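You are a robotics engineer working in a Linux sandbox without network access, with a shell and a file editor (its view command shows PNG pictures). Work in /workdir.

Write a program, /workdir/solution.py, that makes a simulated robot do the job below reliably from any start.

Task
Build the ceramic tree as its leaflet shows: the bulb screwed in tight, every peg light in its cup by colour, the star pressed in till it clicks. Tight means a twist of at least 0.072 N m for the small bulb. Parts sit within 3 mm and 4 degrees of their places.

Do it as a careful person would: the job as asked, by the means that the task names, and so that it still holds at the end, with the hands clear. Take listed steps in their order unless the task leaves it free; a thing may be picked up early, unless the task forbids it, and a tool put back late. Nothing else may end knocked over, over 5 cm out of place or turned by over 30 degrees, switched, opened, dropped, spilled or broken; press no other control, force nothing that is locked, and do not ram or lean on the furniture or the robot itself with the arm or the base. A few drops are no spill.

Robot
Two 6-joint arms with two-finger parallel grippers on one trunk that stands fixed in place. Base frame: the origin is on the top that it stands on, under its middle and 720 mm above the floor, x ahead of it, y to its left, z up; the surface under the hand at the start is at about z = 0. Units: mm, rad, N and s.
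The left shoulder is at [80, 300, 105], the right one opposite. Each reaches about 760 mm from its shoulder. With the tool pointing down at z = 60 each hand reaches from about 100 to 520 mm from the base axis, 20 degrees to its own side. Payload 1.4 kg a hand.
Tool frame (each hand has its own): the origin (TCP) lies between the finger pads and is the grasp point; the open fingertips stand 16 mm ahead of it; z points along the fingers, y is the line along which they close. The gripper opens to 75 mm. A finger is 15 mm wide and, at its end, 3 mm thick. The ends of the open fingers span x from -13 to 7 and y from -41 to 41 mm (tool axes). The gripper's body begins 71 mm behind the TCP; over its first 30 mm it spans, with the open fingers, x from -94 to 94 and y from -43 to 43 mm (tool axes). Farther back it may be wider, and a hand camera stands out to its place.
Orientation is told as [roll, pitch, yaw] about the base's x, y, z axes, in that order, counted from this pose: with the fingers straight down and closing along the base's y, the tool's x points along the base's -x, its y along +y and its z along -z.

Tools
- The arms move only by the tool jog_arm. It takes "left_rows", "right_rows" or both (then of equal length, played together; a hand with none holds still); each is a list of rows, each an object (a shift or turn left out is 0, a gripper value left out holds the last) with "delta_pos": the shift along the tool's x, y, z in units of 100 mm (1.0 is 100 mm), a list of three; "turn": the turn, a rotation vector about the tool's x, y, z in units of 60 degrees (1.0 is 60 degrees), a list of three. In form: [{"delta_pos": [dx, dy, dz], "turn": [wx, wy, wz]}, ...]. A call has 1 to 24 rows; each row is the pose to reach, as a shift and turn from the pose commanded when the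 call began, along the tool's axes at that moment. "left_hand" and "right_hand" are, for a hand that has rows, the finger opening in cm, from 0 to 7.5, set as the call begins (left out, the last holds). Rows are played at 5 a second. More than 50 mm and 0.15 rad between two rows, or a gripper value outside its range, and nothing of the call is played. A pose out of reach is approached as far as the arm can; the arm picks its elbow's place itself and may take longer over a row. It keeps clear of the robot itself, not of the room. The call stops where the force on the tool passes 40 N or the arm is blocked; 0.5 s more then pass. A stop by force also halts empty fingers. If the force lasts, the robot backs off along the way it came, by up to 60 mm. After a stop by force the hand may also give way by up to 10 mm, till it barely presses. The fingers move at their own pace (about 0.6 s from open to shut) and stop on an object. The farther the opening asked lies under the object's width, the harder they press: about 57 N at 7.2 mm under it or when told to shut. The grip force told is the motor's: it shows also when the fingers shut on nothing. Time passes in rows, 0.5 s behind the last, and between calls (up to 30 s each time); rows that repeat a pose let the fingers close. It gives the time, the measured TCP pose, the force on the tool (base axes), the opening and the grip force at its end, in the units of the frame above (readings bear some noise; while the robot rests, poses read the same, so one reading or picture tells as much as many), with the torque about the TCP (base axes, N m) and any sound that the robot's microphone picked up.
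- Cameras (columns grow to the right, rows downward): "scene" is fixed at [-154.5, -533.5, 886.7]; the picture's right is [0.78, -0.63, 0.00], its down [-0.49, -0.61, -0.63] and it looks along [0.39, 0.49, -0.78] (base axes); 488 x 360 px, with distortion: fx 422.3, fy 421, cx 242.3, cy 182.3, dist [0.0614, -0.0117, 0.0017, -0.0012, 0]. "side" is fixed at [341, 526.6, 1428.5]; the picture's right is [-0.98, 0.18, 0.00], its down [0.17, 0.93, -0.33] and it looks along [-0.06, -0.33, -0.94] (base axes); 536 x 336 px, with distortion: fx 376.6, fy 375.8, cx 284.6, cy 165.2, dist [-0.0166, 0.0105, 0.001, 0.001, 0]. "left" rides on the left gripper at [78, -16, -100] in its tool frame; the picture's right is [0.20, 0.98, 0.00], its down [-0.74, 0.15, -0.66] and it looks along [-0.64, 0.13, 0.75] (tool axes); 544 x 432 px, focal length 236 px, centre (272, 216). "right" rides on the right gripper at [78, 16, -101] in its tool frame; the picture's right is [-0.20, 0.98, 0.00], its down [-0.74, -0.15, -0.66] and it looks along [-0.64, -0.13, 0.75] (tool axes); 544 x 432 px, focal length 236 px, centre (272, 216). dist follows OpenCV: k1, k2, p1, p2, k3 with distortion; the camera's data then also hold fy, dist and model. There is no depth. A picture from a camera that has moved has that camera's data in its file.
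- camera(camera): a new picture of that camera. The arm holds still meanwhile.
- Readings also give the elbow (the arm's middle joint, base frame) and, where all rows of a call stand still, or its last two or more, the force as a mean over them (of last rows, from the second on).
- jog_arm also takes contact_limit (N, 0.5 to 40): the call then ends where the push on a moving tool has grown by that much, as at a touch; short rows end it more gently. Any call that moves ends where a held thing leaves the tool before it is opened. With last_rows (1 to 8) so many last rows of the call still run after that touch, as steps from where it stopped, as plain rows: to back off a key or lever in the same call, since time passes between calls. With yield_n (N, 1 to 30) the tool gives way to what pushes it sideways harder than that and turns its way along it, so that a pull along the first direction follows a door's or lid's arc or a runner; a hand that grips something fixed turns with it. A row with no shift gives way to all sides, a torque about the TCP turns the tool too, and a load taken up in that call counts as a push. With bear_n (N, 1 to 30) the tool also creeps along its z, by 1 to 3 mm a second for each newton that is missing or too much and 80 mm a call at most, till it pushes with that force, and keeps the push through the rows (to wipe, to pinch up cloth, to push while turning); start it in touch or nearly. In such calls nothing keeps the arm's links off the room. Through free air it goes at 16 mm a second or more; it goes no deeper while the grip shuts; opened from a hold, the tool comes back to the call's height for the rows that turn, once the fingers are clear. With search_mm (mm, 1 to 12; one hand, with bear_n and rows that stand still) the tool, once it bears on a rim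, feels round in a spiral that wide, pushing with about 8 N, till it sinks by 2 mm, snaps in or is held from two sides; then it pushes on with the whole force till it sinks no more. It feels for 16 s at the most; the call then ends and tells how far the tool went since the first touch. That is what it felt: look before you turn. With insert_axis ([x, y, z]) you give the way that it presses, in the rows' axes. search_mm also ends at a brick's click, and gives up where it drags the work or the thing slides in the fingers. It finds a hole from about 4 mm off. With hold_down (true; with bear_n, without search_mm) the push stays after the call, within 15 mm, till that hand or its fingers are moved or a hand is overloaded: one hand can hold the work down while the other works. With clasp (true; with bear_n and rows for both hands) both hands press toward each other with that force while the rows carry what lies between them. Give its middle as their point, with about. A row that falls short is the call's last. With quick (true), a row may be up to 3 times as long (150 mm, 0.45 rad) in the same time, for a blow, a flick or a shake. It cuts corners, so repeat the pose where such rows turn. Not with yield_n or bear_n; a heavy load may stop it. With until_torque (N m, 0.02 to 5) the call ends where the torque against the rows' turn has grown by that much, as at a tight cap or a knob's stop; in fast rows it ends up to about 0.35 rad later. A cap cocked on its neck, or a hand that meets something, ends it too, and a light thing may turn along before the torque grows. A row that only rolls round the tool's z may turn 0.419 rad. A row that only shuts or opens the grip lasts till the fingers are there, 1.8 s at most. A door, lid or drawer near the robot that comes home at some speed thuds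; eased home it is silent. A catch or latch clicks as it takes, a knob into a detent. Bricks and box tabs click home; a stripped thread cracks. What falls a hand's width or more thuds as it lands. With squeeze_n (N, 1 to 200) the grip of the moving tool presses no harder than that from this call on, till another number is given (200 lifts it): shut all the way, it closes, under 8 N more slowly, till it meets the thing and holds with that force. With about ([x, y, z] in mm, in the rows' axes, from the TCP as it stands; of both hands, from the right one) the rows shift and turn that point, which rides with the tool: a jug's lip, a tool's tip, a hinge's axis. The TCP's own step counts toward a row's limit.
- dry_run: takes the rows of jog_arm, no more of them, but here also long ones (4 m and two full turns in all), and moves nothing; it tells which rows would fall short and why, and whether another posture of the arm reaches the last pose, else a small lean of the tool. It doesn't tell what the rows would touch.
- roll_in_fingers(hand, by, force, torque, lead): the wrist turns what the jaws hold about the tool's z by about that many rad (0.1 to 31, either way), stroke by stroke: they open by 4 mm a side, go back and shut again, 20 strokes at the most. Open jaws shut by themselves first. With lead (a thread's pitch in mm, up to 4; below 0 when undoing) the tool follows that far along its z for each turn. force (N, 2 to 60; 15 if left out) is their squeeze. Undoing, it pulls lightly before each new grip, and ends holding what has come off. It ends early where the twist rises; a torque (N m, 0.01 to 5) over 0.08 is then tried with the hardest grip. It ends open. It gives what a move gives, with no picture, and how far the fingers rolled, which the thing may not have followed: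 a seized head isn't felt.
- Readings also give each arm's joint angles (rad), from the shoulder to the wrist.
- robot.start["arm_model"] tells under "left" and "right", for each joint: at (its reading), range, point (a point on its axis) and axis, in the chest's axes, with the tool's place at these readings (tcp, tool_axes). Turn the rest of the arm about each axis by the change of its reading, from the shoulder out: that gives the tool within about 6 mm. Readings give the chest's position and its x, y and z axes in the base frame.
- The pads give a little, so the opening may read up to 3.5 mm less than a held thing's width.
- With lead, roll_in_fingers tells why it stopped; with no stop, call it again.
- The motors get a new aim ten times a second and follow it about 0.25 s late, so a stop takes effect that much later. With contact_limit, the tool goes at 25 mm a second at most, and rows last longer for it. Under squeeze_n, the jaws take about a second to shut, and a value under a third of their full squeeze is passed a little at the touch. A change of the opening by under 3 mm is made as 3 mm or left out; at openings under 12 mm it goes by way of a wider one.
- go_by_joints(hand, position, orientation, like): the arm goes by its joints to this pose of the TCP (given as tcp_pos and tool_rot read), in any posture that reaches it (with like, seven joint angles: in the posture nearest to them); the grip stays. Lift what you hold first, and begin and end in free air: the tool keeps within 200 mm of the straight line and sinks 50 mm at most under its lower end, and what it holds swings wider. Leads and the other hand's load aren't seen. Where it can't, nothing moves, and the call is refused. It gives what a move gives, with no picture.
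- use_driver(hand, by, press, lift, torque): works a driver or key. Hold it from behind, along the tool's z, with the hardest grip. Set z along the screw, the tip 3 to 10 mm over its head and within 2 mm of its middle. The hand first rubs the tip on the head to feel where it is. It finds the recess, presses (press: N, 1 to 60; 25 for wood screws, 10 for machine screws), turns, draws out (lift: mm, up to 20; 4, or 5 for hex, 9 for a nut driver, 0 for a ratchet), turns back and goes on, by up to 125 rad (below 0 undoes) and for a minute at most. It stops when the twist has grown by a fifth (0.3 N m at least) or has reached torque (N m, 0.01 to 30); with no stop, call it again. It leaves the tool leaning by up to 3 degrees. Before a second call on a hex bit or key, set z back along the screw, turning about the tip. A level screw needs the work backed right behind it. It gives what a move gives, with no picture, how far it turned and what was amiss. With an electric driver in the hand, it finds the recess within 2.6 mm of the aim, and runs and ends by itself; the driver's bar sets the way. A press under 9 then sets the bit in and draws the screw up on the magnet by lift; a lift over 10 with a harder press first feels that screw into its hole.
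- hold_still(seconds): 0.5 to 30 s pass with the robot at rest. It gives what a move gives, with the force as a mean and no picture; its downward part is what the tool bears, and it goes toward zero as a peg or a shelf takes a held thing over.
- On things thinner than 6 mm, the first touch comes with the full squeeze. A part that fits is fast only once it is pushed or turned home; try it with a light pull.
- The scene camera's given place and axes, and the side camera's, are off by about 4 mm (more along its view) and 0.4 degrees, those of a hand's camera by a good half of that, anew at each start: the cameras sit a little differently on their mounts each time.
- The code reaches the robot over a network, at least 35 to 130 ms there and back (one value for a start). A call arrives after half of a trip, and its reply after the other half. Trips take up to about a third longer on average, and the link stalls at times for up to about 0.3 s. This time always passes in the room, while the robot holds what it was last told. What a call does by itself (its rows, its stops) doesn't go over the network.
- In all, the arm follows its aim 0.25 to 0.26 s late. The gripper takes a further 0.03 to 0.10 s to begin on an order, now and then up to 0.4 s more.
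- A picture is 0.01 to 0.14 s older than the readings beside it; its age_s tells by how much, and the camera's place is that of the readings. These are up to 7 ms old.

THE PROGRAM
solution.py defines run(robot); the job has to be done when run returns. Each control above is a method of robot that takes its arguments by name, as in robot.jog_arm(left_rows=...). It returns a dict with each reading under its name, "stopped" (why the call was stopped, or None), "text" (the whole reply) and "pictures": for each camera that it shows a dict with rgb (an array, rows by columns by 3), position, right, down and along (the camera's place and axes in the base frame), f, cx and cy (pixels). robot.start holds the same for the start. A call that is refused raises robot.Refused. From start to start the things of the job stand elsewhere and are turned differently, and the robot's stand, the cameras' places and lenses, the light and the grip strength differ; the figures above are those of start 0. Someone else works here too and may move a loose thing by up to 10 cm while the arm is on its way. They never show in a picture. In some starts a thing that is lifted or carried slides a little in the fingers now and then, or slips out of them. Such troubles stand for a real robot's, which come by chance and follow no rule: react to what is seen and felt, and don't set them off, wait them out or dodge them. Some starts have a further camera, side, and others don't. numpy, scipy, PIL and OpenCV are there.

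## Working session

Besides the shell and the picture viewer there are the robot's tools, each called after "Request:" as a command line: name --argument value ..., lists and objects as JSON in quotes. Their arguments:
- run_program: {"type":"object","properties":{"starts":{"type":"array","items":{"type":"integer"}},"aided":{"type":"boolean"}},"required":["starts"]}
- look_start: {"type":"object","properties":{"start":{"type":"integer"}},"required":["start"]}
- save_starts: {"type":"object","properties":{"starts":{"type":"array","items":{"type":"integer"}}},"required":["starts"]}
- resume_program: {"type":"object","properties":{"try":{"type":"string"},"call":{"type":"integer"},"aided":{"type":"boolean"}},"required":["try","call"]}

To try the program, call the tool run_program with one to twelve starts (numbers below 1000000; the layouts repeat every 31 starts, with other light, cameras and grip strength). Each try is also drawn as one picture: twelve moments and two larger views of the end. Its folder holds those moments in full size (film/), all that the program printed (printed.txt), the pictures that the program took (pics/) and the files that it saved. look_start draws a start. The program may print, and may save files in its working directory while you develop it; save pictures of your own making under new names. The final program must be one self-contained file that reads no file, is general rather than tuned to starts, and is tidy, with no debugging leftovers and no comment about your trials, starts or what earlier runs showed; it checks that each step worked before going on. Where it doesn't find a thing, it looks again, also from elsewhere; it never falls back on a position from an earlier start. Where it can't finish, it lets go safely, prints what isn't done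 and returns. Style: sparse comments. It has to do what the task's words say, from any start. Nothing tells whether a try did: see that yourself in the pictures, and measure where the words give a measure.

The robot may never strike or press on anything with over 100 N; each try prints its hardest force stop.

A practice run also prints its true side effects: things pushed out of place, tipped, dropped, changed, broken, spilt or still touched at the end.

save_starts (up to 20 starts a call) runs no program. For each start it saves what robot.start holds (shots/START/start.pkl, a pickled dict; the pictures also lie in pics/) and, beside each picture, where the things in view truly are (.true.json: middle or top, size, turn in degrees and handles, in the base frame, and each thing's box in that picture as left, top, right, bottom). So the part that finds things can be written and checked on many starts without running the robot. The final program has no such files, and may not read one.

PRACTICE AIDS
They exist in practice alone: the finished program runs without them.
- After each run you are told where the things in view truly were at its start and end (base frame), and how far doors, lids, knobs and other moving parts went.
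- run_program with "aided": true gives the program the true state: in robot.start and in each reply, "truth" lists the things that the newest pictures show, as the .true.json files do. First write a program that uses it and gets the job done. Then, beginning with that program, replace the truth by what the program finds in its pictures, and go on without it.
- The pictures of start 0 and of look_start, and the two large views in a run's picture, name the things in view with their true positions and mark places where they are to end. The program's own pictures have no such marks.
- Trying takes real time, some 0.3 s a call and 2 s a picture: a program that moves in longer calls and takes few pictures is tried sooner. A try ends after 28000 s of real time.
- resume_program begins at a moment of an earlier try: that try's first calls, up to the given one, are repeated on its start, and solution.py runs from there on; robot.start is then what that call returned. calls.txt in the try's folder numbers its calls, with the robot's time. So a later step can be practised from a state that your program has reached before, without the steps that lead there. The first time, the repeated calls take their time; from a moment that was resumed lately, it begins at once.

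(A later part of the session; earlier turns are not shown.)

```bash
cd /workdir && cat src/35_room.py src/50_arm.py
```

```text
# ---------------------------------------------------------------- the room

FAR = 40.0  # clearances are only told apart below this
HOVER, STAR_LIFT = 30.0, 20.0
GRIPS = spin(2, rad(np.arange(0, 360, 10))[:, None]) @ spin(1, rad(np.arange(-90, 91, 7.5))) @ DOWNWARD
VERTICAL = 12  # the tilt, among GRIPS, that runs along the part's axis


class Thing:
    def __init__(self, shape, pose, seat=None):
        self.shape, self.pose, self.seat = shape, pose, seat
        self.lost = self.sure = False  # not where it was; seen well enough to be gripped
        self.snags = np.zeros((2, *GRIPS.shape[:2]))  # by arm and grip, a cost for those that failed on it

    def point(self, z):
        return self.pose[0] + z * self.pose[1][:, 2]


class Seat:
    """A place for a part, depth deep in a host or, with no host, in the open. It is clear at the height lift."""

    def __init__(self, host, place, depth=3.0, lift=HOVER):
        self.host, self.place, self.depth, self.lift = host, place, depth, lift

    def pose(self):
        return compose(self.host.pose, self.place) if self.host else self.place


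def hand_spheres(opening, sign):
    """Spheres (x, y, z, radius) in the tool's frame that cover fingers, body and camera."""
    spheres = []
    for z in (14.3, 11, 6.5, 1, -6, -14, -23, -33, -44, -55):
        r = np.interp(z, (-58, -40, -20, 0, 16), (28, 20, 11, 6, 3)) / 2
        back = np.interp(z, (-52, -40, -30, 0, 16), (-94, -65, -50, -20, -6))
        for x in np.linspace(back + r, 6 - r, 4 if z > 0 else 5):
            spheres += [(x, side * (opening / 2 + r), z, r) for side in (-1, 1)]
    spheres += [(x, y, z, 19) for x in (-79, -56, -33, -10) for y in (-28, 0, 28) for z in (-70, -95)]
    spheres += [(-44, 0, -125, 36), (90, -16 * sign, -114, 23), (55, -10 * sign, -115, 12), (25, 0, -115, 12)]
    return np.array(spheres)


def arm_spheres(arm, q, hand):
    """Middles and radii of the hand's spheres, then of wrist, forearm and, last, three on the upper arm."""
    P, frames = chain(0, arm.bent(q))
    limbs = [P[4], P[3]] + [P[2] + u * (P[3] - P[2]) for u in (0, 0.25, 0.5, 0.75)]
    limbs += [P[1] + u * (P[2] - P[1]) for u in (0.25, 0.5, 0.75)]
    in_hand = P[6][..., None, :] + hand[:, :3] @ np.swapaxes(frames[5], -1, -2)
    middles = np.concatenate([in_hand, np.stack(limbs, -2)], -2)
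    return arm.footing()[0] + middles @ arm.footing()[1].T, np.r_[hand[:, 3], 55, 45, 55, 40, 38, 38, 36, 36, 36]


def own_gap(arm, q):
    """How far the hand keeps from where the robot stops it short of its arm's foot and upper arm."""
    P, frames = chain(0, q)
    hand = np.array([(-8, 0, 3, 35), (-26, 0, -59, 59), (-63, 0, -70, 56),
                     (85, -18 * arm.sign, -109, 27), (-47, 0, -149, 40)])
    middles = P[6][..., None, None, :] + apply(frames[5][..., None, None, :, :], hand[:, None, :3])
    foot = np.array([(6, y, -68) for y in (-80, -40, 0, 40, 80)])
    upper = P[1][..., None, None, :] + apply(frames[1][..., None, None, :, :], np.outer(range(4), (-5, 0, 39)))
    gaps = np.concatenate([norm(middles - foot, axis=-1) - 25, norm(middles - upper, axis=-1) - 38], -1)
    return (gaps - hand[:, 3:]).min((-1, -2)) - 10


class Room:
    """What stands on the table, and how close an arm comes to it."""

    def __init__(self, arms, boards):
        self.arms, self.boards, self.parts = arms, boards, []
        self.built = {}  # the seats on the tree, and the shape that each takes
        self.mirages = []  # places where a close look showed no part after all
        work, spare = boards
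        self.stand = Thing(STAND, compose(work.pose, standing([-60, -158, BOARD_TOP])))
        self.leaflet = Thing(Box(30, 255, 290), compose(work.pose, (np.array([220.0, -241, 0]), spin(1, rad(20)))))
        self.table = Thing(Box(407, 628, 100), compose(work.pose, standing([-12, -236, -100])))
        self.furniture = [self.stand, Thing(Box(66, 66, 10), self.stand.pose), self.leaflet,
                          Thing(Round([(60, 0), (60, 900)]), standing([0, 0, 0]))]
        racks_and_holders = [(work, (-85, 70), (12, 112, 21)), (spare, (-100, 5), (12, 132, 21)),
                             (spare, (-20, -70), (14, 14, 24.5)), (spare, (60, -70), (10, 10, 24))]
        walls_and_cupboards = [(work, (445, -240), (50, 900, 900)), (work, (180, 580), (300, 200, 230)),
                               (work, (170, -1100), (300, 200, 900))]
        for board, middle, half in racks_and_holders + walls_and_cupboards:
            self.furniture.append(Thing(Box(*half), compose(board.pose, standing([*middle, 0]))))
        for arm in arms:
            foot = standing(arm.footing()[0] * [1, 1, 0])
            self.furniture += [Thing(Box(37, 101, 20), foot), Thing(Round([(45, 0), (45, 150)]), foot)]
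        self.fixed = [*boards, *self.furniture, self.table]
        self.racks = [Seat(board, standing([*hole, 12]), PEG_STEM) for board in boards for hole in board.shape.holes]
        self.holders = {BULB: [Seat(spare, standing([-20, -70, 12]), 12.5)],
                        STAR: [Seat(spare, standing([60, -70, 12], a), STAR_STEM, STAR_LIFT)
                               for a in rad([90, 135, 0, 45])]}

    def floor(self, point):
        return BOARD_TOP * any(all(abs((point - b.pose[0]) @ b.pose[1])[:2] < b.shape.half[:2]) for b in self.boards)

    def on_table(self, point):
        beneath = point * [1, 1, 0] - 100 * UP
        return self.gap_at(beneath, [self.table]) < -12 and self.gap_at(point, [self.leaflet]) > -15

    def off_tree(self, point):
        """How far a point lies outside the ground that the tree will cover."""
        return norm((point - self.stand.pose[0])[:2]) - LARGE.radius

    def stores(self, shape):
        """The empty racks or holder for a part."""
        seats = self.holders.get(shape, self.racks * isinstance(shape, Lamp))
        return [seat for seat in seats if self.filling(seat) is None]

    def empty_seats(self, shape):
        return [seat for seat, wanted in self.built.items() if wanted is shape and self.filling(seat) is None]

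    def filling(self, seat):
        return next((part for part in self.parts if part.seat is seat and not part.lost), None)

    def known(self, shape):
        return [part for part in self.parts if part.shape is shape and not part.lost]

    def enter(self, part):
        """Notes a part that was found; it stands for the nearest lost one of its shape."""
        def apart(other):
            return norm(other.point(part.shape.middle) - part.point(part.shape.middle))

        lost = [other for other in self.parts if other.shape is part.shape and other.lost]
        ghost = min(lost, key=apart, default=None)
        if ghost and apart(ghost) < 15:
            ghost.pose, ghost.seat, ghost.lost = part.pose, part.seat, False
        else:
            self.parts = [other for other in self.parts if other is not ghost] + [part]

    def distances(self, middles, radii, things):
        """The gap between the spheres and each of the things."""
        gaps = np.full(middles.shape[:-2] + (len(things),), FAR)
        for k, thing in enumerate(things):
            offsets = middles - thing.pose[0]
            near = np.einsum('...i,...i', offsets, offsets) < (thing.shape.reach + radii + FAR) ** 2
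            if near.any():
                d = np.full(near.shape, np.inf)
                d[near] = thing.shape.distance(offsets[near] @ thing.pose[1])
                gaps[..., k] = np.minimum((d - radii).min(-1), FAR)
        return gaps

    def gap_at(self, points, things):
        points = np.reshape(points, (-1, 3))
        return self.distances(points, np.zeros(len(points)), things).min(initial=FAR)

    def clearances(self, arm, q, hand):
        """The arm's gaps to the things, to the other arm, parked, and to itself."""
        middles, radii = arm_spheres(arm, q, hand)
        other = self.arms[arm is self.arms[0]]
        others, sizes = arm_spheres(other, mirrored(PARKED, other), hand_spheres(40, other.sign)[::4])
        big = np.r_[np.flatnonzero(radii[:-9] > 11.5)[::-2], -9:-3]
        across = norm(middles[..., big, None, :] - others, axis=-1) - radii[big, None] - sizes - 45
        gaps = self.distances(middles[..., :-3, :], radii[:-3], self.fixed + self.parts)
        return np.concatenate([gaps, np.minimum(np.stack([across.min((-1, -2)), own_gap(arm, q)], -1), FAR)], -1)

    def in_sight(self, eye, point, skip=None):
        ray = point + np.arange(14, min(250, norm(eye - point)), 5)[:, None] * unit(eye - point)
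        others = [thing for thing in self.fixed + self.parts if thing is not skip and not thing.lost]
        return self.gap_at(ray, others) > 1


# ---------------------------------------------------------------- motion

PAD = np.array([0, 0, 10.0])  # the spot between the pads that meets a part's waist
FRICTION = np.array([0.008, 0.007, 0.010, 0.011, 0.0118, 0.0105])  # how far an unloaded joint trails its aim
SCATTER = np.array([0.0011, 0.0026, 0.0022, 0.0011, 0.0011, 0.0011])  # of a joint's small steps
STRETCHED = 0.17  # the elbow's bend at the end of its range


def spaced(base, corners, pace):
    """Joint rows along straight legs in joint space, about pace mm apart."""
    rows = []
    for a, b in zip(corners, corners[1:]):
        p, R = forward(base, np.linspace(a, b, 7))
        turn = norm(rotvec(np.swapaxes(R[:-1], 1, 2) @ R[1:]), axis=1)
        length = 6 * max(norm(np.diff(p, axis=0), axis=1).max(), 300 * turn.max())
        rows.extend(np.linspace(a, b, int(length / pace) + 2)[1:])
    return np.array(rows)


class Arm(Linkage):
    """Moves in joint space, leading each joint's aim by its friction."""

    def __init__(self, robot, side):
        self.robot, self.side, self.sign = robot, side, 1 if side == 'left' else -1
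        start = robot.start
        points, picture = start['arm_model'][side]['point'], start['pictures'][side]
        base = np.array(start['chest position']) + [points[0][0], points[0][1], points[1][2]]
        super().__init__(base, compose(invert(self.read(start)), self.camera_pose(picture)))
        self.grey = picture['rgb'][345:420, 190:370].mean((0, 1)).astype('f4')
        self.friction, self.droop, self.play = FRICTION.copy(), np.zeros(6), np.zeros(6)
        self.q = self.aim = inverse(base, self.read(start))
        self.held = None  # a part, with its pose in the tool's frame
        self.sounds = ''
        self.note(start)

    def read(self, reply):
        R = Rotation.from_euler('xyz', reply[f'{self.side}_tool_rot']).as_matrix()
        return np.array(reply[f'{self.side}_tcp_pos'], float), R @ DOWNWARD

    @staticmethod
    def camera_pose(picture):
        axes = np.array([picture['right'], picture['down'], picture['along']]).T
        return np.array(picture['position'], float), rot(rotvec(axes))

    def note(self, reply):
        q = inverse(self.base, self.read(reply), STRETCHED)
        self.play = np.clip(self.play + (q - self.q) / 0.004, -1, 1)
        self.q, self.width, self.reply = q, reply[f'{self.side}_width'], reply
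        self.sounds += str(reply.get('heard', ''))

    def call(self, control, **arguments):
        try:
            self.note(control(**arguments))
        except self.robot.Refused as refusal:
            raise Trouble(f'a move of the {self.side} arm was refused: {refusal}') from refusal

    def strain(self):
        return self.aim - self.q

    def pose(self):
        return self.tool(self.q, self.strain(), self.play)

    def look(self):
        picture = self.robot.camera(camera=self.side)['pictures'][self.side]
        q = inverse(self.base, compose(self.camera_pose(picture), invert(self.mount)), 0)
        return View(picture, self, (q, self.strain(), self.play))

    def lead(self, q, force=0.0):
        """How far the aim lies ahead of a resting arm that bears its load and presses down with force."""
        load = self.held.shape.weight if self.held else 0
        rise = (carry(forward(0, q)[1] @ PAD) @ jacobian(0, q))[2]
        return self.droop + rise * (load - force) / 1000 / STIFFNESS

    def lag(self, q):
        return self.friction + 0.1 * abs(weight_torque(self.base, q)) / STIFFNESS

    def relax(self):
        """Aims at where the arm is, which also makes the aim known again."""
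        self.aim = self.q + self.lead(self.q)
        p, R = forward(self.base, self.aim)
        turn = Rotation.from_matrix(R @ DOWNWARD).as_euler('xyz')
        self.call(self.robot.go_by_joints, hand=self.side, position=p.tolist(), orientation=turn.tolist())

    def rows(self, aims):
        p, R = compose(invert(forward(self.base, self.aim)), forward(self.base, aims))
        return {f'{self.side}_rows': [{'delta_pos': a.tolist(), 'turn': w.tolist()}
                                      for a, w in zip(p / 100, rotvec(R) / rad(60))]}

    def jog(self, aims, **options):
        aims = spaced(self.base, [self.aim, *np.clip(aims, LOWEST + 0.01, HIGHEST - 0.01)], 43)
        for part in np.array_split(aims, (len(aims) + 20) // 21):
            self.call(self.robot.jog_arm, **self.rows(part), **options)
            self.aim = part[-1]
            if self.reply['stopped'] or 'out of reach' in self.reply['text']:
                why = self.reply['stopped'] or 'out of reach'
                with contextlib.suppress(Trouble):
                    self.relax()
                raise Trouble(f'the {self.side} arm stopped: {why}')

    def glide(self, corners, pace=35, learn=True, force=0.0):
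        path = spaced(self.base, [self.q, *corners], pace)
        steps = np.diff([self.q, *path], axis=0)
        ways = np.clip(steps / 0.0007, -1, 1)
        rests = path + [self.lead(q, force) for q in path]
        aims = rests + self.lag(path) * ways
        self.jog([*aims, aims[-1], aims[-1], aims[-1], rests[-1]])
        short = np.clip(path[-1] - self.q, -0.008, 0.008) * (abs(steps[-4:].sum(0)) > 0.02) * (learn and not self.held)
        self.droop = self.droop + 0.1 * short
        self.friction = np.clip(self.friction + 0.1 * short * ways[-1], 0.5 * FRICTION, 2 * FRICTION)

    def slide(self, goal, pace=8):
        """Takes the tool straight to a pose, or as near as the joints allow."""
        way, weights = gap(goal, self.pose()), np.array([1, 1, 1, 60, 60, 60])
        ends = LOWEST + 0.03, HIGHEST - 0.03
        path = [np.clip(self.q, *ends)]
        for share in np.linspace(1, 0, int(norm(way * weights) / 15) + 2)[1:]:
            stop = nudged(goal, -share * way)
            path.append(least_squares(lambda q: weights * gap(stop, self.tool(q)), path[-1],
                                      bounds=ends, max_nfev=15, xtol=1e-4).x)
        self.glide(path[1:], pace, False)

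    def miss(self, goal, point):
        """The twist, about a point in the tool's frame, that is left to the goal."""
        return gap(*(compose(pose, (point, np.eye(3))) for pose in (goal, self.pose())))

    def slopes(self, point):
        return carry(self.pose()[1] @ point) @ jacobian(self.base, self.q)

    def settle(self, goal, point, tolerance, tries=7, way=UP):
        """Brings a point that rides with the tool to its goal, by the joints that do so most surely.

        A miss along the given way counts for less.
        """
        weights = np.diag([1, 1, 0.45, 25, 25, 25])
        weights[:2, 2] = -way[:2]
        for _ in range(tries):
            miss = weights @ self.miss(goal, point)
            if norm(miss[:2]) < tolerance and norm(miss[2:]) < 2 * tolerance:
                return
            J, options = weights @ self.slopes(point), []
            for used in np.array(list(itertools.product((0, 1), repeat=6)))[1:]:
                change = np.linalg.solve((J * used).T @ (J * used) + 100 * np.eye(6), (J * used).T @ miss)
                options.append((np.sum((miss - J @ change) ** 2) + np.sum((J * used * SCATTER) ** 2), change))
            change = min(options, key=lambda option: option[0])[1]
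            if abs(change).max() > 0.015:
                self.glide([self.q + change], 3, False)
            else:
                self.pulse(change)

    def pulse(self, change):
        """Moves joints by a few mrad: a brief push past their friction, then rest."""
        rest = self.q + self.lead(self.q)
        push = np.sign(change) * (abs(change) > 0.0005) * (1.2 * self.lag(self.q) + abs(change) * 2.5)
        self.jog([rest + push, rest + change])

    def dip(self, point, depth, force=0.0):
        """Lowers a point by the shoulder alone, which keeps it on a true arc; farther, if the force needs that."""
        lever = -self.slopes(point)[2, 1]
        if force:
            depth = max(depth, force * lever ** 2 / 1000 / STIFFNESS[1])
        self.glide([self.q + np.eye(6)[1] * depth / lever], 3, False)

    def bear(self, force):
        self.jog([self.q + self.lead(self.q, force)] * 4)

    def grip(self, opening, squeeze=200, rows=4):
        self.jog([self.q + self.lead(self.q)] * rows, **{f'{self.side}_hand': opening / 10}, squeeze_n=squeeze)

    def spheres(self):
        hand = hand_spheres(self.width, self.sign)
        if not self.held:
            return hand
        (p, R), own = self.held.pose, self.held.shape.spheres
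        return np.vstack([np.c_[p + own[:, :3] @ R.T, own[:, 3]], hand])
```

```bash
cd /workdir && sed -n 318,372p src/70_job.py && cat src/55_plan.py
```

```text
        turn, _, seat = min(options, key=lambda option: option[1])
        goal = compose(compose(seat.pose(), turn), invert(stand_in.pose))
        self.travel(arm, arm.joints(shifted(goal, HOVER * UP)))
        arm.slide(shifted(goal, 4 * UP), 5)
        arm.settle(goal, PAD, 0.8)
        part = self.release(arm)
        part.lost, part.sure = True, False
        self.look(arm)

    def aside(self, arm):
        shape = arm.held.shape
        seats = (open_spots if isinstance(shape, Lamp) and self.failures > 3 else spare_seats)(self.room, shape)
        return min(seats, key=lambda seat: placing(self.room, arm, arm.held, seat)[1], default=self.target)

    def put(self, arm, seat):
        """Sets the held part into a seat or, if it is held too awkwardly for that, aside."""
        part = arm.held
        if np.isinf(placing(self.room, arm, part, seat)[1]):
            seat = self.aside(arm)
        turn, cost = placing(self.room, arm, part, seat, min(self.failures, 3))
        if np.isinf(cost):
            return self.lay_down(arm)
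        place, above = seat.pose(), seat.depth + 4

        def tool(height):
            return shifted(compose(compose(place, turn), invert(part.pose)), height * UP)

        self.travel(arm, arm.joints(tool(seat.lift)))
        for _ in range(4):
            view = self.look(arm)
            if seat.host and not isinstance(part.shape, Tier):
                place = compose(self.locate(seat.host, view), seat.place)
            miss, lowest = arm.miss(tool(above), part.pose[0]), tuple(a[None] for a in tool(0))
            if norm(miss[3:]) > 0.12 and np.isinf(pose_costs(self.room, arm, lowest, arm.width + 8, seat.lift, 0)):
                raise Trouble(f'the {part.shape.name} has turned in the fingers')
            if norm(miss[:3]) <= 3:
                break
            arm.slide(tool(above + 1), 5)
            arm.settle(tool(above), part.pose[0], 0.9)
        self.lower(arm, seat, tool(0))
        self.check(arm, self.release(arm, part.shape is STAR and seat in self.room.built), seat)

    def feel_in(self, arm, rim, depth):
        """Dips the held part's foot into a hole, here and there if it meets the rim; returns the shift that went in."""
        foot = arm.held.pose[0]
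        sight = unit((rim[1] @ (foot - arm.mount[0])) * [1, 1, 0])
        for along, across in PROBES:
            shift = along * sight + across * np.cross(UP, sight)
            arc = arm.slopes(foot)[:3, 1] / arm.slopes(foot)[2, 1]
            arm.settle(shifted(rim, shift + 4 * arc), foot, 0.35, way=arc)
            for force in (0, 2.5, 4.5):
                sunk = arm.miss(rim, foot)[2]
                if sunk < depth + 0.5:
                    arm.dip(foot, 3 - min(sunk, 0), force)
            *drift, sunk = arm.miss(shifted(rim, shift), foot)[:3]
# ---------------------------------------------------------------- planning

SPARE = 12.0  # how much wider than a part the fingers open
RANDOM = np.random.default_rng(0)


def upright(pose):
    return pose[1][2, 2] > 0.7


def reachable(q):
    """How freely the joints can move there, with the elbow bent and the wrist kept off the base's axis."""
    wrist = chain(0, np.nan_to_num(q))[0][4]
    out = wrist[..., 0] * np.cos(q[..., 0]) + wrist[..., 1] * np.sin(q[..., 0])
    return np.where((out > 105) & (q[..., 1] > -0.8), np.minimum(leeway(q), 0.7 * (q[..., 2] - 0.5)), -1)


def grip_poses(room, shape, pose):
    """The tool's poses for all grips on a part at rest, and how far each had to be raised."""
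    R = pose[1] @ GRIPS
    waist = pose[0] + shape.waist * pose[1][:, 2]
    lowest = pose[0][2] + shape.shoulder if upright(pose) else room.floor(waist) + 1.5
    tips = np.array(list(itertools.product((-6, 6), (-shape.width / 2 - 9, shape.width / 2 + 9), (16,)))) - PAD
    rise = np.maximum(lowest - waist[2] - (R[..., 2, :] @ tips.T).min(-1), 0)
    return (waist - R @ PAD + rise[..., None] * UP, R), rise


def pose_costs(room, arm, tools, opening, lift, margin):
    """How awkward each tool pose is, with the way straight up from it; inf where it won't do."""
    costs = np.full(tools[0].shape[:-1], np.inf)
    q = np.stack([arm.joints(shifted(tools, h * UP)) for h in (0, lift / 3, lift)])
    free = reachable(q).min(0)
    ok = (free > 0.02 + 0.04 * margin) & (abs(q[2] - q[0]).max(-1) < 0.7)
    if ok.any():
        gaps = room.clearances(arm, q[:, ok], hand_spheres(opening, arm.sign)).min(0)
        gaps[:, -1] += 9  # the robot itself guards this gap, so a narrow one is worth a try
        crowded = np.where(gaps > 1.8 * margin - 1, (np.maximum(14 - gaps, 0) / 9) ** 2, np.inf).sum(-1)
        crowded += np.maximum(13 - gaps[:, -1], 0)
        eye, stem = compose(tools, arm.mount)[0][ok], compose(tools, (PAD, np.eye(3)))[0][ok] - 12 * UP
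        sight = np.linspace(eye, stem, 12, axis=1)[:, 1:9] + 10 * UP
        hidden = room.distances(sight, np.zeros(8), room.parts + room.furniture[:1]).min(-1) < 6
        flat = np.maximum(angle(unit(eye - stem)) - rad(65), 0) / rad(3)
        cramped = (np.maximum(0.25 - free[ok], 0) / 0.1) ** 2 + norm(q[0][ok][:, 4:], axis=1) ** 2 / 4
        costs[ok] = crowded + 2 * hidden + flat + cramped
    return costs


def off_axis(arm, grips):
    """How far from end-on the hand's camera sees a part that it holds."""
    return np.arccos(abs(unit(grips @ (arm.mount[0] - PAD))[..., 2]))


def grip_costs(room, arm, shape, pose, lift=HOVER, margin=1.0):
    tools, rise = grip_poses(room, shape, pose)
    costs = pose_costs(room, arm, tools, shape.width + SPARE, lift, margin)
    ok, waist = np.isfinite(costs), pose[0] + shape.waist * pose[1][:, 2]
    shut = hand_spheres(shape.narrowest, arm.sign)
    others = [thing for thing in room.parts + room.furniture if room.gap_at(waist, [thing]) > 0]
    caught = room.distances(tools[0][ok][:, None] + apply(tools[1][ok][:, None], shut[:, :3]), shut[:, 3], others)
    costs[ok] += np.where(caught.min(-1) > 0.8, 0, np.inf)
    slant = np.arccos(np.clip(-tools[1][..., 2, 2], -1, 1))
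    costs += slant ** 2 + (tools[1][..., 2, 1] / 0.2) ** 2 + np.where(rise < 5.5, rise / 4, np.inf)
    if isinstance(shape, Lamp):
        costs += np.interp(off_axis(arm, GRIPS), rad([15, 19, 33]), (14, 1.4 if upright(pose) else 7, 0))
    if isinstance(shape, Star):
        costs[abs(GRIPS[..., 1] @ shape.closing) < 0.99] = np.inf
    return costs


def catches(lamp):
    """Ways to catch a lying lamp anywhere and any way round, as (stand-in, height on the lamp, shift, cost by grip).

    With a shift the hand stays beside the lamp, wide open, and a finger sweeps it in.
    """
    snug, wide = Bundle(lamp, lamp.height), Bundle(lamp, 62)
    ways = [(snug, share * lamp.height, np.zeros(3), share != 0.5) for share in (0.5, 0.25, 0.75)]
    for way in heading(rad(np.arange(0, 360, 30))):
        ways.append((wide, lamp.middle, (29 - lamp.radius) * way, np.where(abs(GRIPS[..., 1] @ way) > 0.96, 4, np.inf)))
    return ways


def folded(costs, shape):
    """Each arm's least cost among grips that the part's symmetry makes alike."""
    return costs.reshape(2, shape.turns, -1).min(1)


def open_spots(room, shape):
    """Free places in the open to lay a part down for a new grip."""
    spots = []
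    for x, y in itertools.product(range(200, 451, 50), range(-440, 441, 40)):
        floors = {room.floor(p) for p in circle(shape.radius + 25, 0, 8, (x, y, 0))}
        foot = np.array([x, y, min(floors)], float)
        space = room.distances(foot[None] + 15 * UP, np.full(1, shape.radius + 35.0), room.parts + room.furniture).min()
        if len(floors) == 1 and space > 0 and room.off_tree(foot) > shape.radius + 50:
            spots.append((norm(foot[:2] - [330, 0]) - 4 * space, foot))
    feet = []
    for _, foot in sorted(spots, key=lambda spot: spot[0]):
        if len(feet) < 3 and all(norm(foot - other) > 140 for other in feet):
            feet.append(foot)
    if isinstance(shape, (Tier, Bundle)):
        return [Seat(None, standing(foot, a)) for foot in feet for a in rad([0, 30])]
    thickness = (STAR if shape is STAR_TIPS else shape).width
    return [Seat(None, lying(shape, foot + thickness / 2 * UP, a)) for foot in feet for a in rad(np.arange(0, 360, 60))]


def spare_seats(room, shape):
    return room.stores(shape) + open_spots(room, shape)


def next_move(room, parts, seats, noise, margin):
    """The part's index and the arm, grip and seat of the easiest move; the seat may be a stop on the way.

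    Where no grip will do, the index comes with None for the rest.
    """
    shape = parts[0].shape

    def tables(pose, seat):
        lift = seat.lift if seat else HOVER
        costs = np.array([grip_costs(room, arm, shape, pose, lift, margin) for arm in room.arms])
        return costs + noise * RANDOM.random((2, 1, costs.shape[2]))

    def moves(origins, targets):
        a, b = (np.array([folded(costs, shape) for costs in group]) for group in (origins, targets))
        return a[:, None] + b

    picks = [tables(part.pose, part.seat) + part.snags for part in parts]
    places = [tables(seat.pose(), seat) for seat in seats]
    direct = moves(picks, places).min((2, 3))
    k, goal = min(zip(*linear_sum_assignment(np.minimum(direct, 40))), key=lambda pair: direct[pair])
    if direct[k, goal] > 12:
        count, seats = len(seats), seats + spare_seats(room, shape)
        places += [tables(seat.pose(), seat) for seat in seats[count:]]
        ends = goal if len(parts) > 1 else range(count)
        onward = dijkstra(moves(places, places).min((2, 3)) + 6, indices=ends, min_only=True)
        goal = np.argmin(moves([picks[k]], places)[0].min((1, 2)) + onward + 1e3 * np.isinf(onward))
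    totals = picks[k].reshape(2, shape.turns, -1) + folded(places[goal], shape)[:, None]
    if not np.isfinite(totals.min()):
        return k, None, None, None
    side, *grip = np.unravel_index(totals.argmin(), picks[k].shape)
    return k, room.arms[side], tuple(grip), seats[goal]


def placing(room, arm, held, seat, noise=0):
    """The turn about its axis with which a held part is set down most easily, and its cost."""
    shape = held.shape
    turns = standing([0, 0, 0], np.arange(shape.turns) * 2 * np.pi / shape.turns)
    tools = compose(compose(seat.pose(), turns), invert(held.pose))
    costs = pose_costs(room, arm, tools, max(shape.width, arm.width) + SPARE, seat.lift, 0)
    costs += noise * RANDOM.random(len(costs))
    if not upright(seat.pose()):
        costs += (tools[1][:, 2, 1] / 0.2) ** 2
    elif isinstance(shape, Lamp) and off_axis(arm, held.pose[1].T) < rad(15):
        costs += np.inf
    return (turns[0], turns[1][costs.argmin()]), costs.min()


def vantages(room, point, size):
    """An arm and up to two of its postures that show a spot from close above."""
    R = GRIPS[::2, VERTICAL - 6:VERTICAL + 7:2].reshape(-1, 3, 3)
    tools, options = (point - R @ [20, 0, 100 + size / 2], R), []
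    for arm in room.arms:
        q, eyes = arm.joints(tools), compose(tools, arm.mount)[0]
        for k in np.flatnonzero(reachable(q) > 0.08):
            options.append((angle(unit(eyes[k] - point)) + 0.1 * norm(q[k] - arm.q), arm, q[k], eyes[k]))
    chosen = []
    for _, arm, q, eye in sorted(options, key=lambda option: option[0]):
        if len(chosen) < 2 and all(arm is first and norm(eye - other) > 70 for first, _, other in chosen):
            others = [thing for thing in room.fixed + room.parts if room.gap_at(point, [thing]) > 0]
            sight = np.linspace(point, eye, 30)[2:]
            if room.gap_at(sight, others) > 4 and room.clearances(arm, q, arm.spheres()).min() > 12:
                chosen.append((arm, q, eye))
    return [(arm, q) for arm, q, _ in chosen]


def raised_postures(arm, q):
    p, R = arm.tool(q)
    straight = arm.joints((p + np.array([30 * UP, 60 * UP, 110 * UP, -45 * R[:, 2]]), R))
    leaned = q + np.array([[0.15], [0.3], [0.55]]) * [0, -1, 0, 0, 0, 0]
    levelled = leaned + np.array([[0.1], [0.2], [0.3]]) * [0, 0, -1, 1, 0, 0]
    return np.vstack([straight, leaned, levelled])


def route(room, arm, goal):
    """The corners of a way in joint space that keeps clear of the room."""
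    ends, hand = np.array([arm.q, goal]), arm.spheres()
    spots, end_gaps = arm.tool(ends)[0], room.clearances(arm, ends, hand)
    end_free = min(0.03, reachable(ends).min())

    def clear(a, b):
        q = np.vstack([a, spaced(arm.base, [a, b], 10)])
        away = norm(arm.tool(q)[0][:, None] - spots, axis=2)
        need = np.minimum((end_gaps - 2 + widening * away[..., None]).min(1), margin)
        return reachable(q).min() >= end_free - 0.01 and (room.clearances(arm, q, hand) >= need).all()

    for (margin, widening), count in itertools.product(((16, 0.15), (8, 0.04)), (0, 40, 150)):
        nodes = [ends] + [raised_postures(arm, q) for q in (*ends, ends.mean(0))] + [[mirrored(RAISED, arm)]]
        about = ends[0] + RANDOM.random((count, 1)) * (ends[1] - ends[0]) - [0, 0.3, 0, 0, 0, 0]
        nodes = np.vstack(nodes + [about + RANDOM.normal(0, 0.35, (count, 6))])
        usable = reachable(nodes) > 0.03
        usable[usable] = room.clearances(arm, nodes[usable], hand).min(-1) > 3
        usable[:2] = True
        nodes = nodes[usable]
        lengths = norm((nodes[:, None] - nodes) * [3, 4, 3, 2, 2, 1], axis=2) + 0.7
        checked = {}
        for _ in range(150):
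            before = dijkstra(lengths, indices=1, return_predecessors=True)[1]
            if before[0] < 0:
                break
            way = [0]
            while way[-1] != 1:
                way.append(before[way[-1]])
            for a, b in zip(way, way[1:]):
                if (a, b) not in checked:
                    checked[a, b] = clear(nodes[a], nodes[b])
                if not checked[a, b]:
                    lengths[a, b] = lengths[b, a] = np.inf
                    break
            else:
                return nodes[way[1:]]
    raise Trouble(f'no clear way for the {arm.side} arm')
```

```bash
cd /workdir && cat src/45_find.py && cat xd.py xk.py xt.py tail.py && cat sim.py
```

```text
# ---------------------------------------------------------------- finding parts

def likeness(shape, pose, view):
    """How well a part's silhouette overlaps its colour in a picture, and the share of it in view."""
    middle = pose[0] + shape.middle * pose[1][:, 2]
    distance = norm(middle - view.eye[0])
    if distance > 520 + 3 * shape.radius or (abs(view.project(middle) - view.centre) > view.centre + 60).any():
        return 0.0, 0.0
    hulls = [view.project(pose[0] + piece @ pose[1].T) for piece in shape.body]
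    corners, pad = np.vstack(hulls), int((0.4 * shape.radius + 2.5) * view.f / distance) + 1
    if abs(corners).max() > 1200:
        return 0.0, 0.0
    low = np.floor(corners.min(0)) - pad
    size = (corners.max(0) + pad + 2 - low).astype(int)
    mask = np.zeros(size[::-1], 'u1')
    for hull in hulls:
        hull = hull - 0.6 * unit(hull - hull.mean(0))
        cv2.fillConvexPoly(mask, cv2.convexHull(((hull - low) * 16).astype('i4')), 1, shift=4)
    labels = cv2.warpAffine(view.labels, np.c_[np.eye(2), -low], size, flags=cv2.INTER_NEAREST)
    near = cv2.distanceTransform(1 - mask, cv2.DIST_L2, 3) <= pad
    colour = near & (labels & shape.colour > 0)
    seen = (mask > 0) & (labels > 0) & (colour | (labels & DIM == 0) | (labels & GREEN > 0))
    return (seen & colour).sum() / max((seen | colour).sum(), 12), seen.sum() / max(mask.sum(), 1)


def lying(shape, middle, direction):
    R = pointing(heading(direction)) @ spin(2, np.pi / 2)
    return middle - shape.middle * R[:, 2], R


def doubt_about(shape, pose, shift, rise, tilt, turn):
    return carry(-shape.middle * pose[1][:, 2]) @ np.diag([shift, shift, rise, tilt, tilt, turn])


def right_way(shape, pose, views):
    """The given pose or, if its outline fits the pictures better, that of a lamp lying the other way round."""
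    if upright(pose) or shape is STAR:
        return pose
    axis = pose[1][:, 2]
    turned = [lying(shape, pose[0] + z * axis, np.arctan2(-axis[1], -axis[0]))
              for z in (shape.middle, shape.height - shape.middle)]
    turned = [fit(shape, p, views, doubt_about(shape, p, 3, 0.4, 0.05, 0.2), (6, 4, 2, 2)) for p in turned]
    hits = np.array([sum(agreement(shape, p, view, 0.7)[0] for view in views) for p in (pose, *turned)])
    return (pose, *turned)[hits.argmax()]


def blobs(shape, view):
    """The middles of patches in a part's colour and about its size."""
    mask = (view.labels & shape.colour > 0).astype('u1')
    mask = cv2.morphologyEx(mask, cv2.MORPH_OPEN, np.ones((5, 5) if shape.radius > 10 else (2, 2)))
    _, _, stats, middles = cv2.connectedComponentsWithStats(mask)
    for area, pixel in zip(stats[1:, 4], middles[1:]):
        point = view.ground(pixel, BOARD_TOP + shape.middle / 2)
        size = area * ((point - view.eye[0]) @ view.eye[1][:, 2] / view.f / shape.radius) ** 2
        if area > 14 and 0.6 < size < 14 and norm(point - view.eye[0]) < 560:
            yield pixel


def guesses(room, shape, view, pixel):
    """The ways in which a part could rest at a pixel, as (pose, seat)."""
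    found = []
    for seat in room.stores(shape) + room.empty_seats(shape):
        middle = seat.pose()[0] + shape.middle * UP
        if norm(view.ground(pixel, middle[2]) - middle) < 12 + shape.radius:
            found.append((seat.pose(), seat))
    for floor in (0, BOARD_TOP):
        for height in [shape.middle] * (shape is not STAR) + [shape.width / 2] * (not isinstance(shape, Tier)):
            middle = view.ground(pixel, floor + height)
            if room.floor(middle) != floor or not room.on_table(middle):
                continue
            if height == shape.middle:
                found.append((standing(middle - height * UP), None))
            else:
                found += [(lying(shape, middle, a), None) for a in rad(np.arange(0, 360, 20))]
    return found


def climbed(score, shape, pose):
    """Shifts a pose and turns it about the upright, in ever smaller steps, to raise its score."""
    best, tier = score(pose), isinstance(shape, Tier)
    for step in (0.4, 0.4, 0.2, 0.2, 0.1, 0.05)[:6 if tier else 4]:
        twists = [np.r_[step * shape.radius * heading(a), 0, 0, 0] for a in np.arange(6) * np.pi / 3]
        twists += [] if tier else [np.r_[0, 0, 0, way * step * UP] for way in (-0.8, 0.8)]
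        for twist in twists:
            tried = nudged(pose, carry(-shape.middle * pose[1][:, 2]) @ twist)
            if (value := score(tried)) > best:
                best, pose = value, tried
    return pose


def fit_tier(room, tier, rough, views):
    """Tries the turns of the scalloped rim, then finds which scallops bear the cups."""
    def score(pose):
        return sum(agreement(tier, pose, view)[0] for view in views)

    def cups_seen(pose):
        labels = np.array([view.colours(pose[0] + tier.lips @ pose[1].T) for view in views])
        return np.sum(np.where(labels & (GREEN | TABLE | WOOD), -1, labels & (PALE | GREY) > 0))

    foot = rough[0] * [1, 1, 0] + max(room.floor(p) for p in circle(tier.rim / 2, 0, 8, rough[0])) * UP
    level = len({room.floor(p) for p in circle(tier.rim, 0, 12, foot)}) == 1
    doubt = np.diag([8, 8, 0.3, 0.004, 0.004, 0.15] if level else [8, 8, 2.5, 0.07, 0.07, 0.15])
    pose = max((fit(tier, standing(foot, a), views, doubt, (16, 9, 5, 3)) for a in rad([0, 10, 20])), key=score)
    pose = max(((pose[0], pose[1] @ spin(2, k * np.pi / 6)) for k in range(12 // tier.turns)), key=cups_seen)
    return fit(tier, pose, views, doubt, (3, 2))


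def credit(room, shape, pose, views, skip=None):
    """How well a part shows at a pose, in the views that have it in sight; None if none has."""
    middle, values = pose[0] + shape.middle * pose[1][:, 2], []
    for view in views:
        value, share = likeness(shape, pose, view)
        if share > (0.35 if isinstance(shape, Tier) else 0.6) and room.in_sight(view.eye[0], middle, skip):
            if isinstance(shape, Tier):
                hits, count = agreement(shape, pose, view, 1.5)
                value = min(value, hits / max(count, 30) + 0.1)
            values.append(value)
    return np.percentile(values, 60) if values else None


def find(room, shape, views):
    """Looks for the parts of one shape whose places aren't known."""
    held = [arm.held.shape for arm in room.arms if arm.held]
    missing, candidates = PARTS.count(shape) - held.count(shape) - len(room.known(shape)), []
    spots = [(view, pixel) for view in views for pixel in blobs(shape, view)] if missing else []
    for view, pixel in sorted(spots, key=lambda s: norm(s[0].ground(s[1], 20) - s[0].eye[0])):
        taken = [part for part in room.parts if not part.lost] + [part for _, part in candidates]
        ray = np.array([view.ground(pixel, z) for z in np.arange(2, min(220, view.eye[0][2] - 20), 4)])
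        options = guesses(room, shape, view, pixel)
        if not options or room.gap_at(ray, [thing for thing in taken if thing.shape.colour & shape.colour]) < 2:
            continue
        near = sorted((v for v in views if likeness(shape, options[0][0], v)[1] > 0.3 or v is view),
                      key=lambda v: norm(v.eye[0] - options[0][0][0]))[:6]

        def score(pose):
            return sum(np.prod(likeness(shape, pose, v)) for v in near)

        options = sorted(options, key=lambda option: -score(option[0]))
        options = [o for o in options if o[1]] + [o for o in options if not o[1]][:4]
        results = []
        for pose, seat in options:
            if isinstance(shape, Tier) and seat:
                pose = fit(shape, pose, near, np.diag([1.5, 1.5, 1, 0.01, 0.01, 0.06]))
            elif isinstance(shape, Tier):
                pose = fit_tier(room, shape, climbed(score, shape, pose), near)
            elif shape is STAR and not seat:
                doubt = doubt_about(shape, pose, 4, 4, 0.3, 0.3)
                pose = fit(shape, climbed(score, shape, pose), near, doubt, (9, 6, 4, 2))
            elif not seat:
                doubt = doubt_about(shape, pose, 3, 0.4, 0.05, 0.02 if upright(pose) else 0.3)
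                pose = fit(shape, climbed(score, shape, pose), near, doubt, (4, 2, 2))
            results.append((score(pose) * (1.08 if seat else 1), Thing(shape, pose, seat)))
        part = max(results, key=lambda result: result[0])[1]
        part.pose = right_way(shape, part.pose, near)
        middle = part.point(shape.middle)
        free = part.seat or room.gap_at(middle, taken + room.fixed) > 2
        free = free and all(norm(middle - spot) > 20 for spot in room.mirages)
        if free and (value := credit(room, shape, part.pose, near) or 0) > 0.5:
            candidates.append((value + 0.02 * score(part.pose), part))
    for _, part in sorted(candidates, key=lambda c: -c[0])[:missing]:
        room.enter(part)


def wrap(a, period=2 * np.pi):
    return (a + period / 2) % period - period / 2


def yaw_of(R):
    return np.arctan2(R[1, 0] - R[0, 1], R[0, 0] + R[1, 1])


def _n(j): return j.robot.count()
_print=print;_said=[]
def print(*a,**k):
    s=' '.join(str(x) for x in a)
    if k.get('file') or any(w in s for w in('not finished','calls ')): _print(s[:200],**k)
    elif any(w in s for w in('TROUBLE','FETCH','SEARCH','thud','crack')) and len(_said)<9: _said.append(s);_print(s[:75])
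    if not globals().get('__name__')=='old':
        with open('trace.txt','a') as f: f.write(s+'\n')
    else: _print(s)
def _desc(p):
    c=p.point(p.shape.height/2);a=p.pose[1][:,2];t=np.degrees(angle(a))
    return f"{p.shape.name[:3]}{p.shape.name.split()[-1][:1]}({c[0]:.0f},{c[1]:.0f},{c[2]:.0f}"+(' S' if p.seat else f" T{t:.0f}")+')'
def _tw(t): return '['+' '.join(f'{x:.1f}' for x in t[:3])+'|'+' '.join(f'{x:.1f}' for x in np.degrees(t[3:]))+']'
def _wrap(cls,name,before=None,after=None):
    f=getattr(cls,name)
    def g(s,*a,**k):
        c=before(s,*a,**k) if before else None
        r=f(s,*a,**k)
        if after: after(s,c,r,*a,**k)
        return r
    setattr(cls,name,g)
_wrap(Job,'survey',after=lambda s,c,r:print('survey',_n(s),len(s.room.parts),' '.join(_desc(p) for p in s.room.parts)))
_wrap(Job,'take',before=lambda s,arm,part,grip,*a:print(f'#{_n(s)} TAKE',arm.side,_desc(part),'az',grip[0]*10,'tilt',grip[1]*7.5-90),
      after=lambda s,c,r,arm,*a:print('   width',arm.width))
_wrap(Job,'measure_held',before=lambda s,arm,v:arm.held.pose,
      after=lambda s,c,r,arm,v:print(f'   #{_n(s)} held',_tw(carry(PAD-c[0])@gap(arm.held.pose,c)),agreement(arm.held.shape,arm.held.pose,v.from_tool(),.7)))
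_wrap(Job,'locate',before=lambda s,host,*v:host.pose,after=lambda s,c,r,host,*V:print('   host',_tw(gap(r,c)),sum(agreement(host.shape,r,v,.7) for v in V),round(np.degrees(yaw_of(r[1])),1)))
_wrap(Job,'scrutinise',before=lambda s,p:print(f'#{_n(s)} SCRUT',_desc(p),_LAST.get('value')),after=lambda s,c,r,p:print('   verdict',_desc(p),p.lost))
_wrap(Job,'put',before=lambda s,arm,seat:print(f'#{_n(s)} PUT',arm.side,seat.pose()[0].round(),'built' if seat in s.room.built else 'relay'))
_wrap(Job,'lower',after=lambda s,c,r,arm,seat,goal:print(f'   #{_n(s)} down',_tw(arm.miss(goal,arm.held.pose[0]))))
_RIM=[None]
_wrap(Job,'feel_in',before=lambda s,arm,rim,d:_RIM.__setitem__(0,rim),after=lambda s,c,r,*a:print('   IN',r[:2].round(1)))
_wrap(Arm,'dip',before=lambda s,p,d,f=0:s.miss(_RIM[0],p)[:3].round(1),after=lambda s,c,r,p,d,f=0:print('   up') if d<0 else print(f'   dip{f}',*([c] if not f else []),s.miss(_RIM[0],p)[:3].round(1)))
_wrap(Job,'lay_down',before=lambda s,*a:print(f'#{_n(s)} LAYDOWN'))
_LAST={}
_fit0,_credit0=fit,credit
def fit(shape,pose,*a,**k):
    r=_fit0(shape,pose,*a,**k);_LAST['off']=gap(r,pose);return r
def credit(*a,**k):
    r=_credit0(*a,**k);_LAST['value']=r and round(r,2);return r
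_wrap(Job,'check',after=lambda s,c,r,arm,part,seat:print(f'   #{_n(s)} check',_tw(_LAST['off']),_LAST['value']) if seat.host else 0)
_wrap(Job,'stroke',after=lambda s,c,r,arm,bulb,turns,squeeze:print(f'   screw #{_n(s)} {bulb.pose[0][2]-s.room.stand.pose[0][2]-BULB_HOME:.1f} {r[0]:.2f} {r[1]:.2f} {squeeze}'))
import sys
_wrap(Job,'recover',before=lambda s:print(f'#{_n(s)} TROUBLE',sys.exc_info()[1],*((_tw(_LAST['off']),_LAST['value']) if 'sit right' in str(sys.exc_info()[1]) else ())))
_wrap(Job,'straighten',before=lambda s,t:print(f'#{_n(s)} STRAIGHT',_tw(gap(t.seat.pose(),t.pose))))
_wrap(Arm,'bear',after=lambda s,c,r,f:print('   bear',f,s.pose()[0].round(1),s.reply[s.side+'_wrist_force']))
_wrap(Job,'fetch',before=lambda s,p:print(f'#{_n(s)} FETCH',_desc(p)))
_wrap(Job,'inspect',after=lambda s,c,r:print(f'#{_n(s)} inspected',[_desc(p) for p in s.room.parts if p.lost or not p.seat],[round(float(astray(p)),1) for p in s.room.parts if isinstance(p.shape,Tier) and p.seat]))
_wrap(Job,'search',before=lambda s,shape:print(f'#{_n(s)} SEARCH',shape.name))
def _note(s,c,r,reply):
    for k in reply:
        if 'sound' in k or 'hear' in k: print('   SOUND',s.robot.count(),reply[k])
_wrap(Arm,'note',after=_note)
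_wrap(Job,'examine',before=lambda s,p:print(f'#{_n(s)} EXAMINE',_desc(p)),after=lambda s,c,r,p:print('   found',[_desc(x) for x in s.room.known(p.shape) if not x.seat]))
_wrap(Job,'shows_in',after=lambda s,c,r,arm,seat:print('   shows',r,_tw(gap(compose(arm.pose(),arm.held.pose),seat.pose())*[1,1,1,0,0,0])[:-13],round(np.degrees(angle(compose(arm.pose(),arm.held.pose)[1][:,2])))) if seat.host in s.room.parts and isinstance(arm.held.shape,Lamp) else 0)
def _state(j):
    def th(t): return t and (t.shape.name,t.pose,'built' if t.seat in j.room.built else 'store' if t.seat else None,t.lost)
    A=[dict({k:copy.deepcopy(v) for k,v in a.__dict__.items() if k not in('robot','reply','held')},held=th(a.held)) for a in j.arms]
    c=j.calibration
    return copy.deepcopy(dict(arms=A,values=c.values,information=c.information,guesses=c.guesses,parts=[th(p) for p in j.room.parts],busy=j.busy and j.busy.side))
def _restore(robot,S):
    def th(t):
        if not t: return None
        p=Thing([s for s in PARTS if s.name==t[0]][0],t[1]);p.kind=t[2];p.lost=t[3];p.sure=True;return p
    init=Arm.__init__;todo=list(S['arms'])
    def make(a,robot,side): a.__dict__.update(todo.pop(0));a.robot=robot;a.held=th(a.held);a.reply=robot.start
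    Arm.__init__=make;j=Job(robot);Arm.__init__=init
    B=[Thing(WORK_BOARD,S['guesses'][0]),Thing(PARTS_BOARD,S['guesses'][1])];c=j.calibration=Calibration(j.arms,B);c.information=S['information'];c.adopt(S['values'],[])
    j.room=Room(j.arms,B);j.room.parts=[th(t) for t in S['parts']];j.busy=next((a for a in j.arms if a.side==S['busy']),None)
    for p in j.room.parts:
        if p.kind=='store': p.seat=min(j.room.racks+sum(j.room.holders.values(),[]),key=lambda s:norm(s.pose()[0]-p.pose[0]))
    fill=Room.filling
    def filling(room,seat):
        for p in room.parts:
            if getattr(p,'kind',0)=='built' and p.seat is None and norm(p.pose[0]-seat.pose()[0])<9 and seat in room.built and p.shape is j.wanted: p.seat=seat;p.kind=None
        return fill(room,seat)
    Room.filling=filling;j.survey=lambda:None
    inst=j.install
    def install(shape,seats): j.wanted=shape;inst(shape,seats)
    j.install=install
    return j
CK={}
for _m in('take','put','tighten'): _wrap(Job,_m,before=lambda s,*a:CK.__setitem__(_n(s),_state(s)))
_TRUE={}
def _truth(s,c,r):
    for t in (s.robot.log[-1][2].get('truth') or []):
        if any(w in t.get('name','') for w in('tier','stand','bulb','star')): _TRUE[t['name']]=(s.robot.count(),t)
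_wrap(Arm,'look',after=_truth)
def _tell(s,*a,**k):
    st=s.room.stand.pose[0]
    print(f'   #{_n(s)} TRUE',' '.join(f"{k[:3]}{k.split()[-1][:1]}@{n}{t.get('centre',t.get('middle'))[:2]}" for k,(n,t) in _TRUE.items()))
    print('   EST',st[:2].round(1),' '.join(f"{p.shape.name[:3]}{(p.pose[0]-st)[:2].round(1)}" for p in s.room.parts if isinstance(p.shape,Tier) and p.seat))
for _m in('stack','inspect','tighten'): _wrap(Job,_m,after=_tell)
_wrap(Job,'straighten',before=_tell)
_ex=Job.examine;_EX=[0]
def _examine(s,p):
    _EX[0]+=p.shape is BULB
    if _EX[0]>4: raise SystemError('enough')
    return _ex(s,p)
Job.examine=_examine
import pickle, time, traceback, copy
np.set_printoptions(precision=2, suppress=True, linewidth=200)
class Rec:
    offset = 0
    def count(s): return len(s.log) + s.offset
    def __init__(s, r): s.r = r; s.start = r.start; s.Refused = r.Refused; s.log = []
    def __getattr__(s, n):
        def f(**k):
            try: o = getattr(s.r, n)(**k)
            except s.Refused as e: s.log.append((n, k, str(e))); raise
            c = dict(o)
            if c.get('pictures'): c['pictures'] = {h: dict(p, rgb=cv2.imencode('.png', p['rgb'])[1]) for h, p in c['pictures'].items()}
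            s.log.append((n, k, c)); return o
        return f
_run = run
def run(robot):
    if type(robot).__name__ == 'Replay': return _run(robot)
    r = Rec(robot)
    try: _run(r)
    except Exception: traceback.print_exc(file=__import__('sys').stdout)
    finally:
        print('calls', len(r.log), 'pics', sum(l[0] == 'camera' for l in r.log), 'cpu', round(time.process_time()))
        pickle.dump(globals().get('CK'), open('ckpt.pkl', 'wb'))
        pickle.dump(dict(start=r.start, log=r.log), open('rec.pkl', 'wb'))
"""Plans the whole job on saved states with a perfect robot and perfect sight."""
import dev
from dev import *
G=dev.__dict__
exec(open('xk.py').read().split('CK={}')[0],G)
LOG=[];J=[None]
def glide(a,corners,*x,**k):
    for q in corners: assert np.isfinite(q).all()
    a.q=a.aim=np.array(corners[-1]);a.play=0*a.play
def settle(a,goal,*x,**k):
    q=a.joints(goal)
    if leeway(q)<0: raise Trouble('settle out of range')
    glide(a,[q])
def grip(a,o,*x,**k):
    a.width=o;a.reply={a.side+'_finger_force':0}
    if o==0:
        c=compose(a.pose(),(PAD,np.eye(3)))[0];a.width=min(J[0].room.parts,key=lambda p:norm(p.point(p.shape.waist)-c)).shape.width-1
Arm.glide,Arm.settle,Arm.grip=glide,settle,grip
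def look(j,arm):
    for p in j.room.parts: p.lost=False;p.sure=True
Job.feel_in=lambda *a:np.zeros(3);Arm.look=lambda a:None;Job.look=look;Job.locate=lambda j,h,v:h.pose;Job.press=lambda j,a:True;Arm.bear=lambda *a:0;Job.shows_in=lambda *a:True
G['fit']=lambda s,g,*a:g;G['right_way']=lambda s,p,*a:p;G['credit']=lambda *a:None
def stroke(j,arm,bulb,turns,sq):
    bulb.pose=shifted(j.room.stand.pose,BULB_HOME*UP);return [.3,.3]
Job.stroke=stroke
def wrapm(name,before):
    f=getattr(Job,name)
    def g(s,*a,**k): LOG.append(before(s,*a));return f(s,*a,**k)
    setattr(Job,name,g)
wrapm('recover',lambda s:f'!!{sys.exc_info()[1]}!!');wrapm('fetch',lambda s,p:f'FETCH{describe(p)}')
def _take(s,a,p,g,*x):
    f=x[0](p) if x else p;c=grip_costs(s.room,a,f.shape,f.pose,20,.2)[g];return f"{a.side[0]}{'TIPS' if f.shape is STAR_TIPS else ''}{p.shape.name[:3]}{c:.0f}"+(describe(p) if c>12 else '')
wrapm('take',_take);wrapm('put',lambda s,a,seat:f">{placing(s.room,a,a.held,seat)[1]:.0f}"+('' if seat in s.room.built else 'RELAY'))
wrapm('reach',lambda s,a,p,g,f=as_it_is:(f'R{a.side[0]}{g[0]*10},{g[1]*7.5-90} w{f(p).shape.width} c{grip_costs(s.room,a,f(p).shape,f(p).pose)[g]:.0f} own{own_gap(a,a.joints(tuple(x[g] for x in grip_poses(s.room,f(p).shape,f(p).pose)[0]))):.0f}' if isinstance(f(p).shape,Bundle) else ' '))
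def load(n):
    d,S=pickle.load(open(f'states/{n}.pkl','rb'));j=G['_restore'](Replay(d),S);J[0]=j;LOG.clear()
    for a in j.arms: a.q=a.aim=mirrored(PARKED,a)
    return j
if __name__=='__main__':
    for n in sys.argv[1:]:
        j=load(n);t0=time.time()
        try: j.build();j.withdraw();r='ok'
        except Trouble as t: r=f'FAIL {t}'
        out=[]
        for x in LOG:
            if x not in out[-2:] or x[0] not in '!F': out.append(x)
        print(n,r,f'{time.time()-t0:.0f}s',' '.join(out).replace(' >','>'),flush=True)
```

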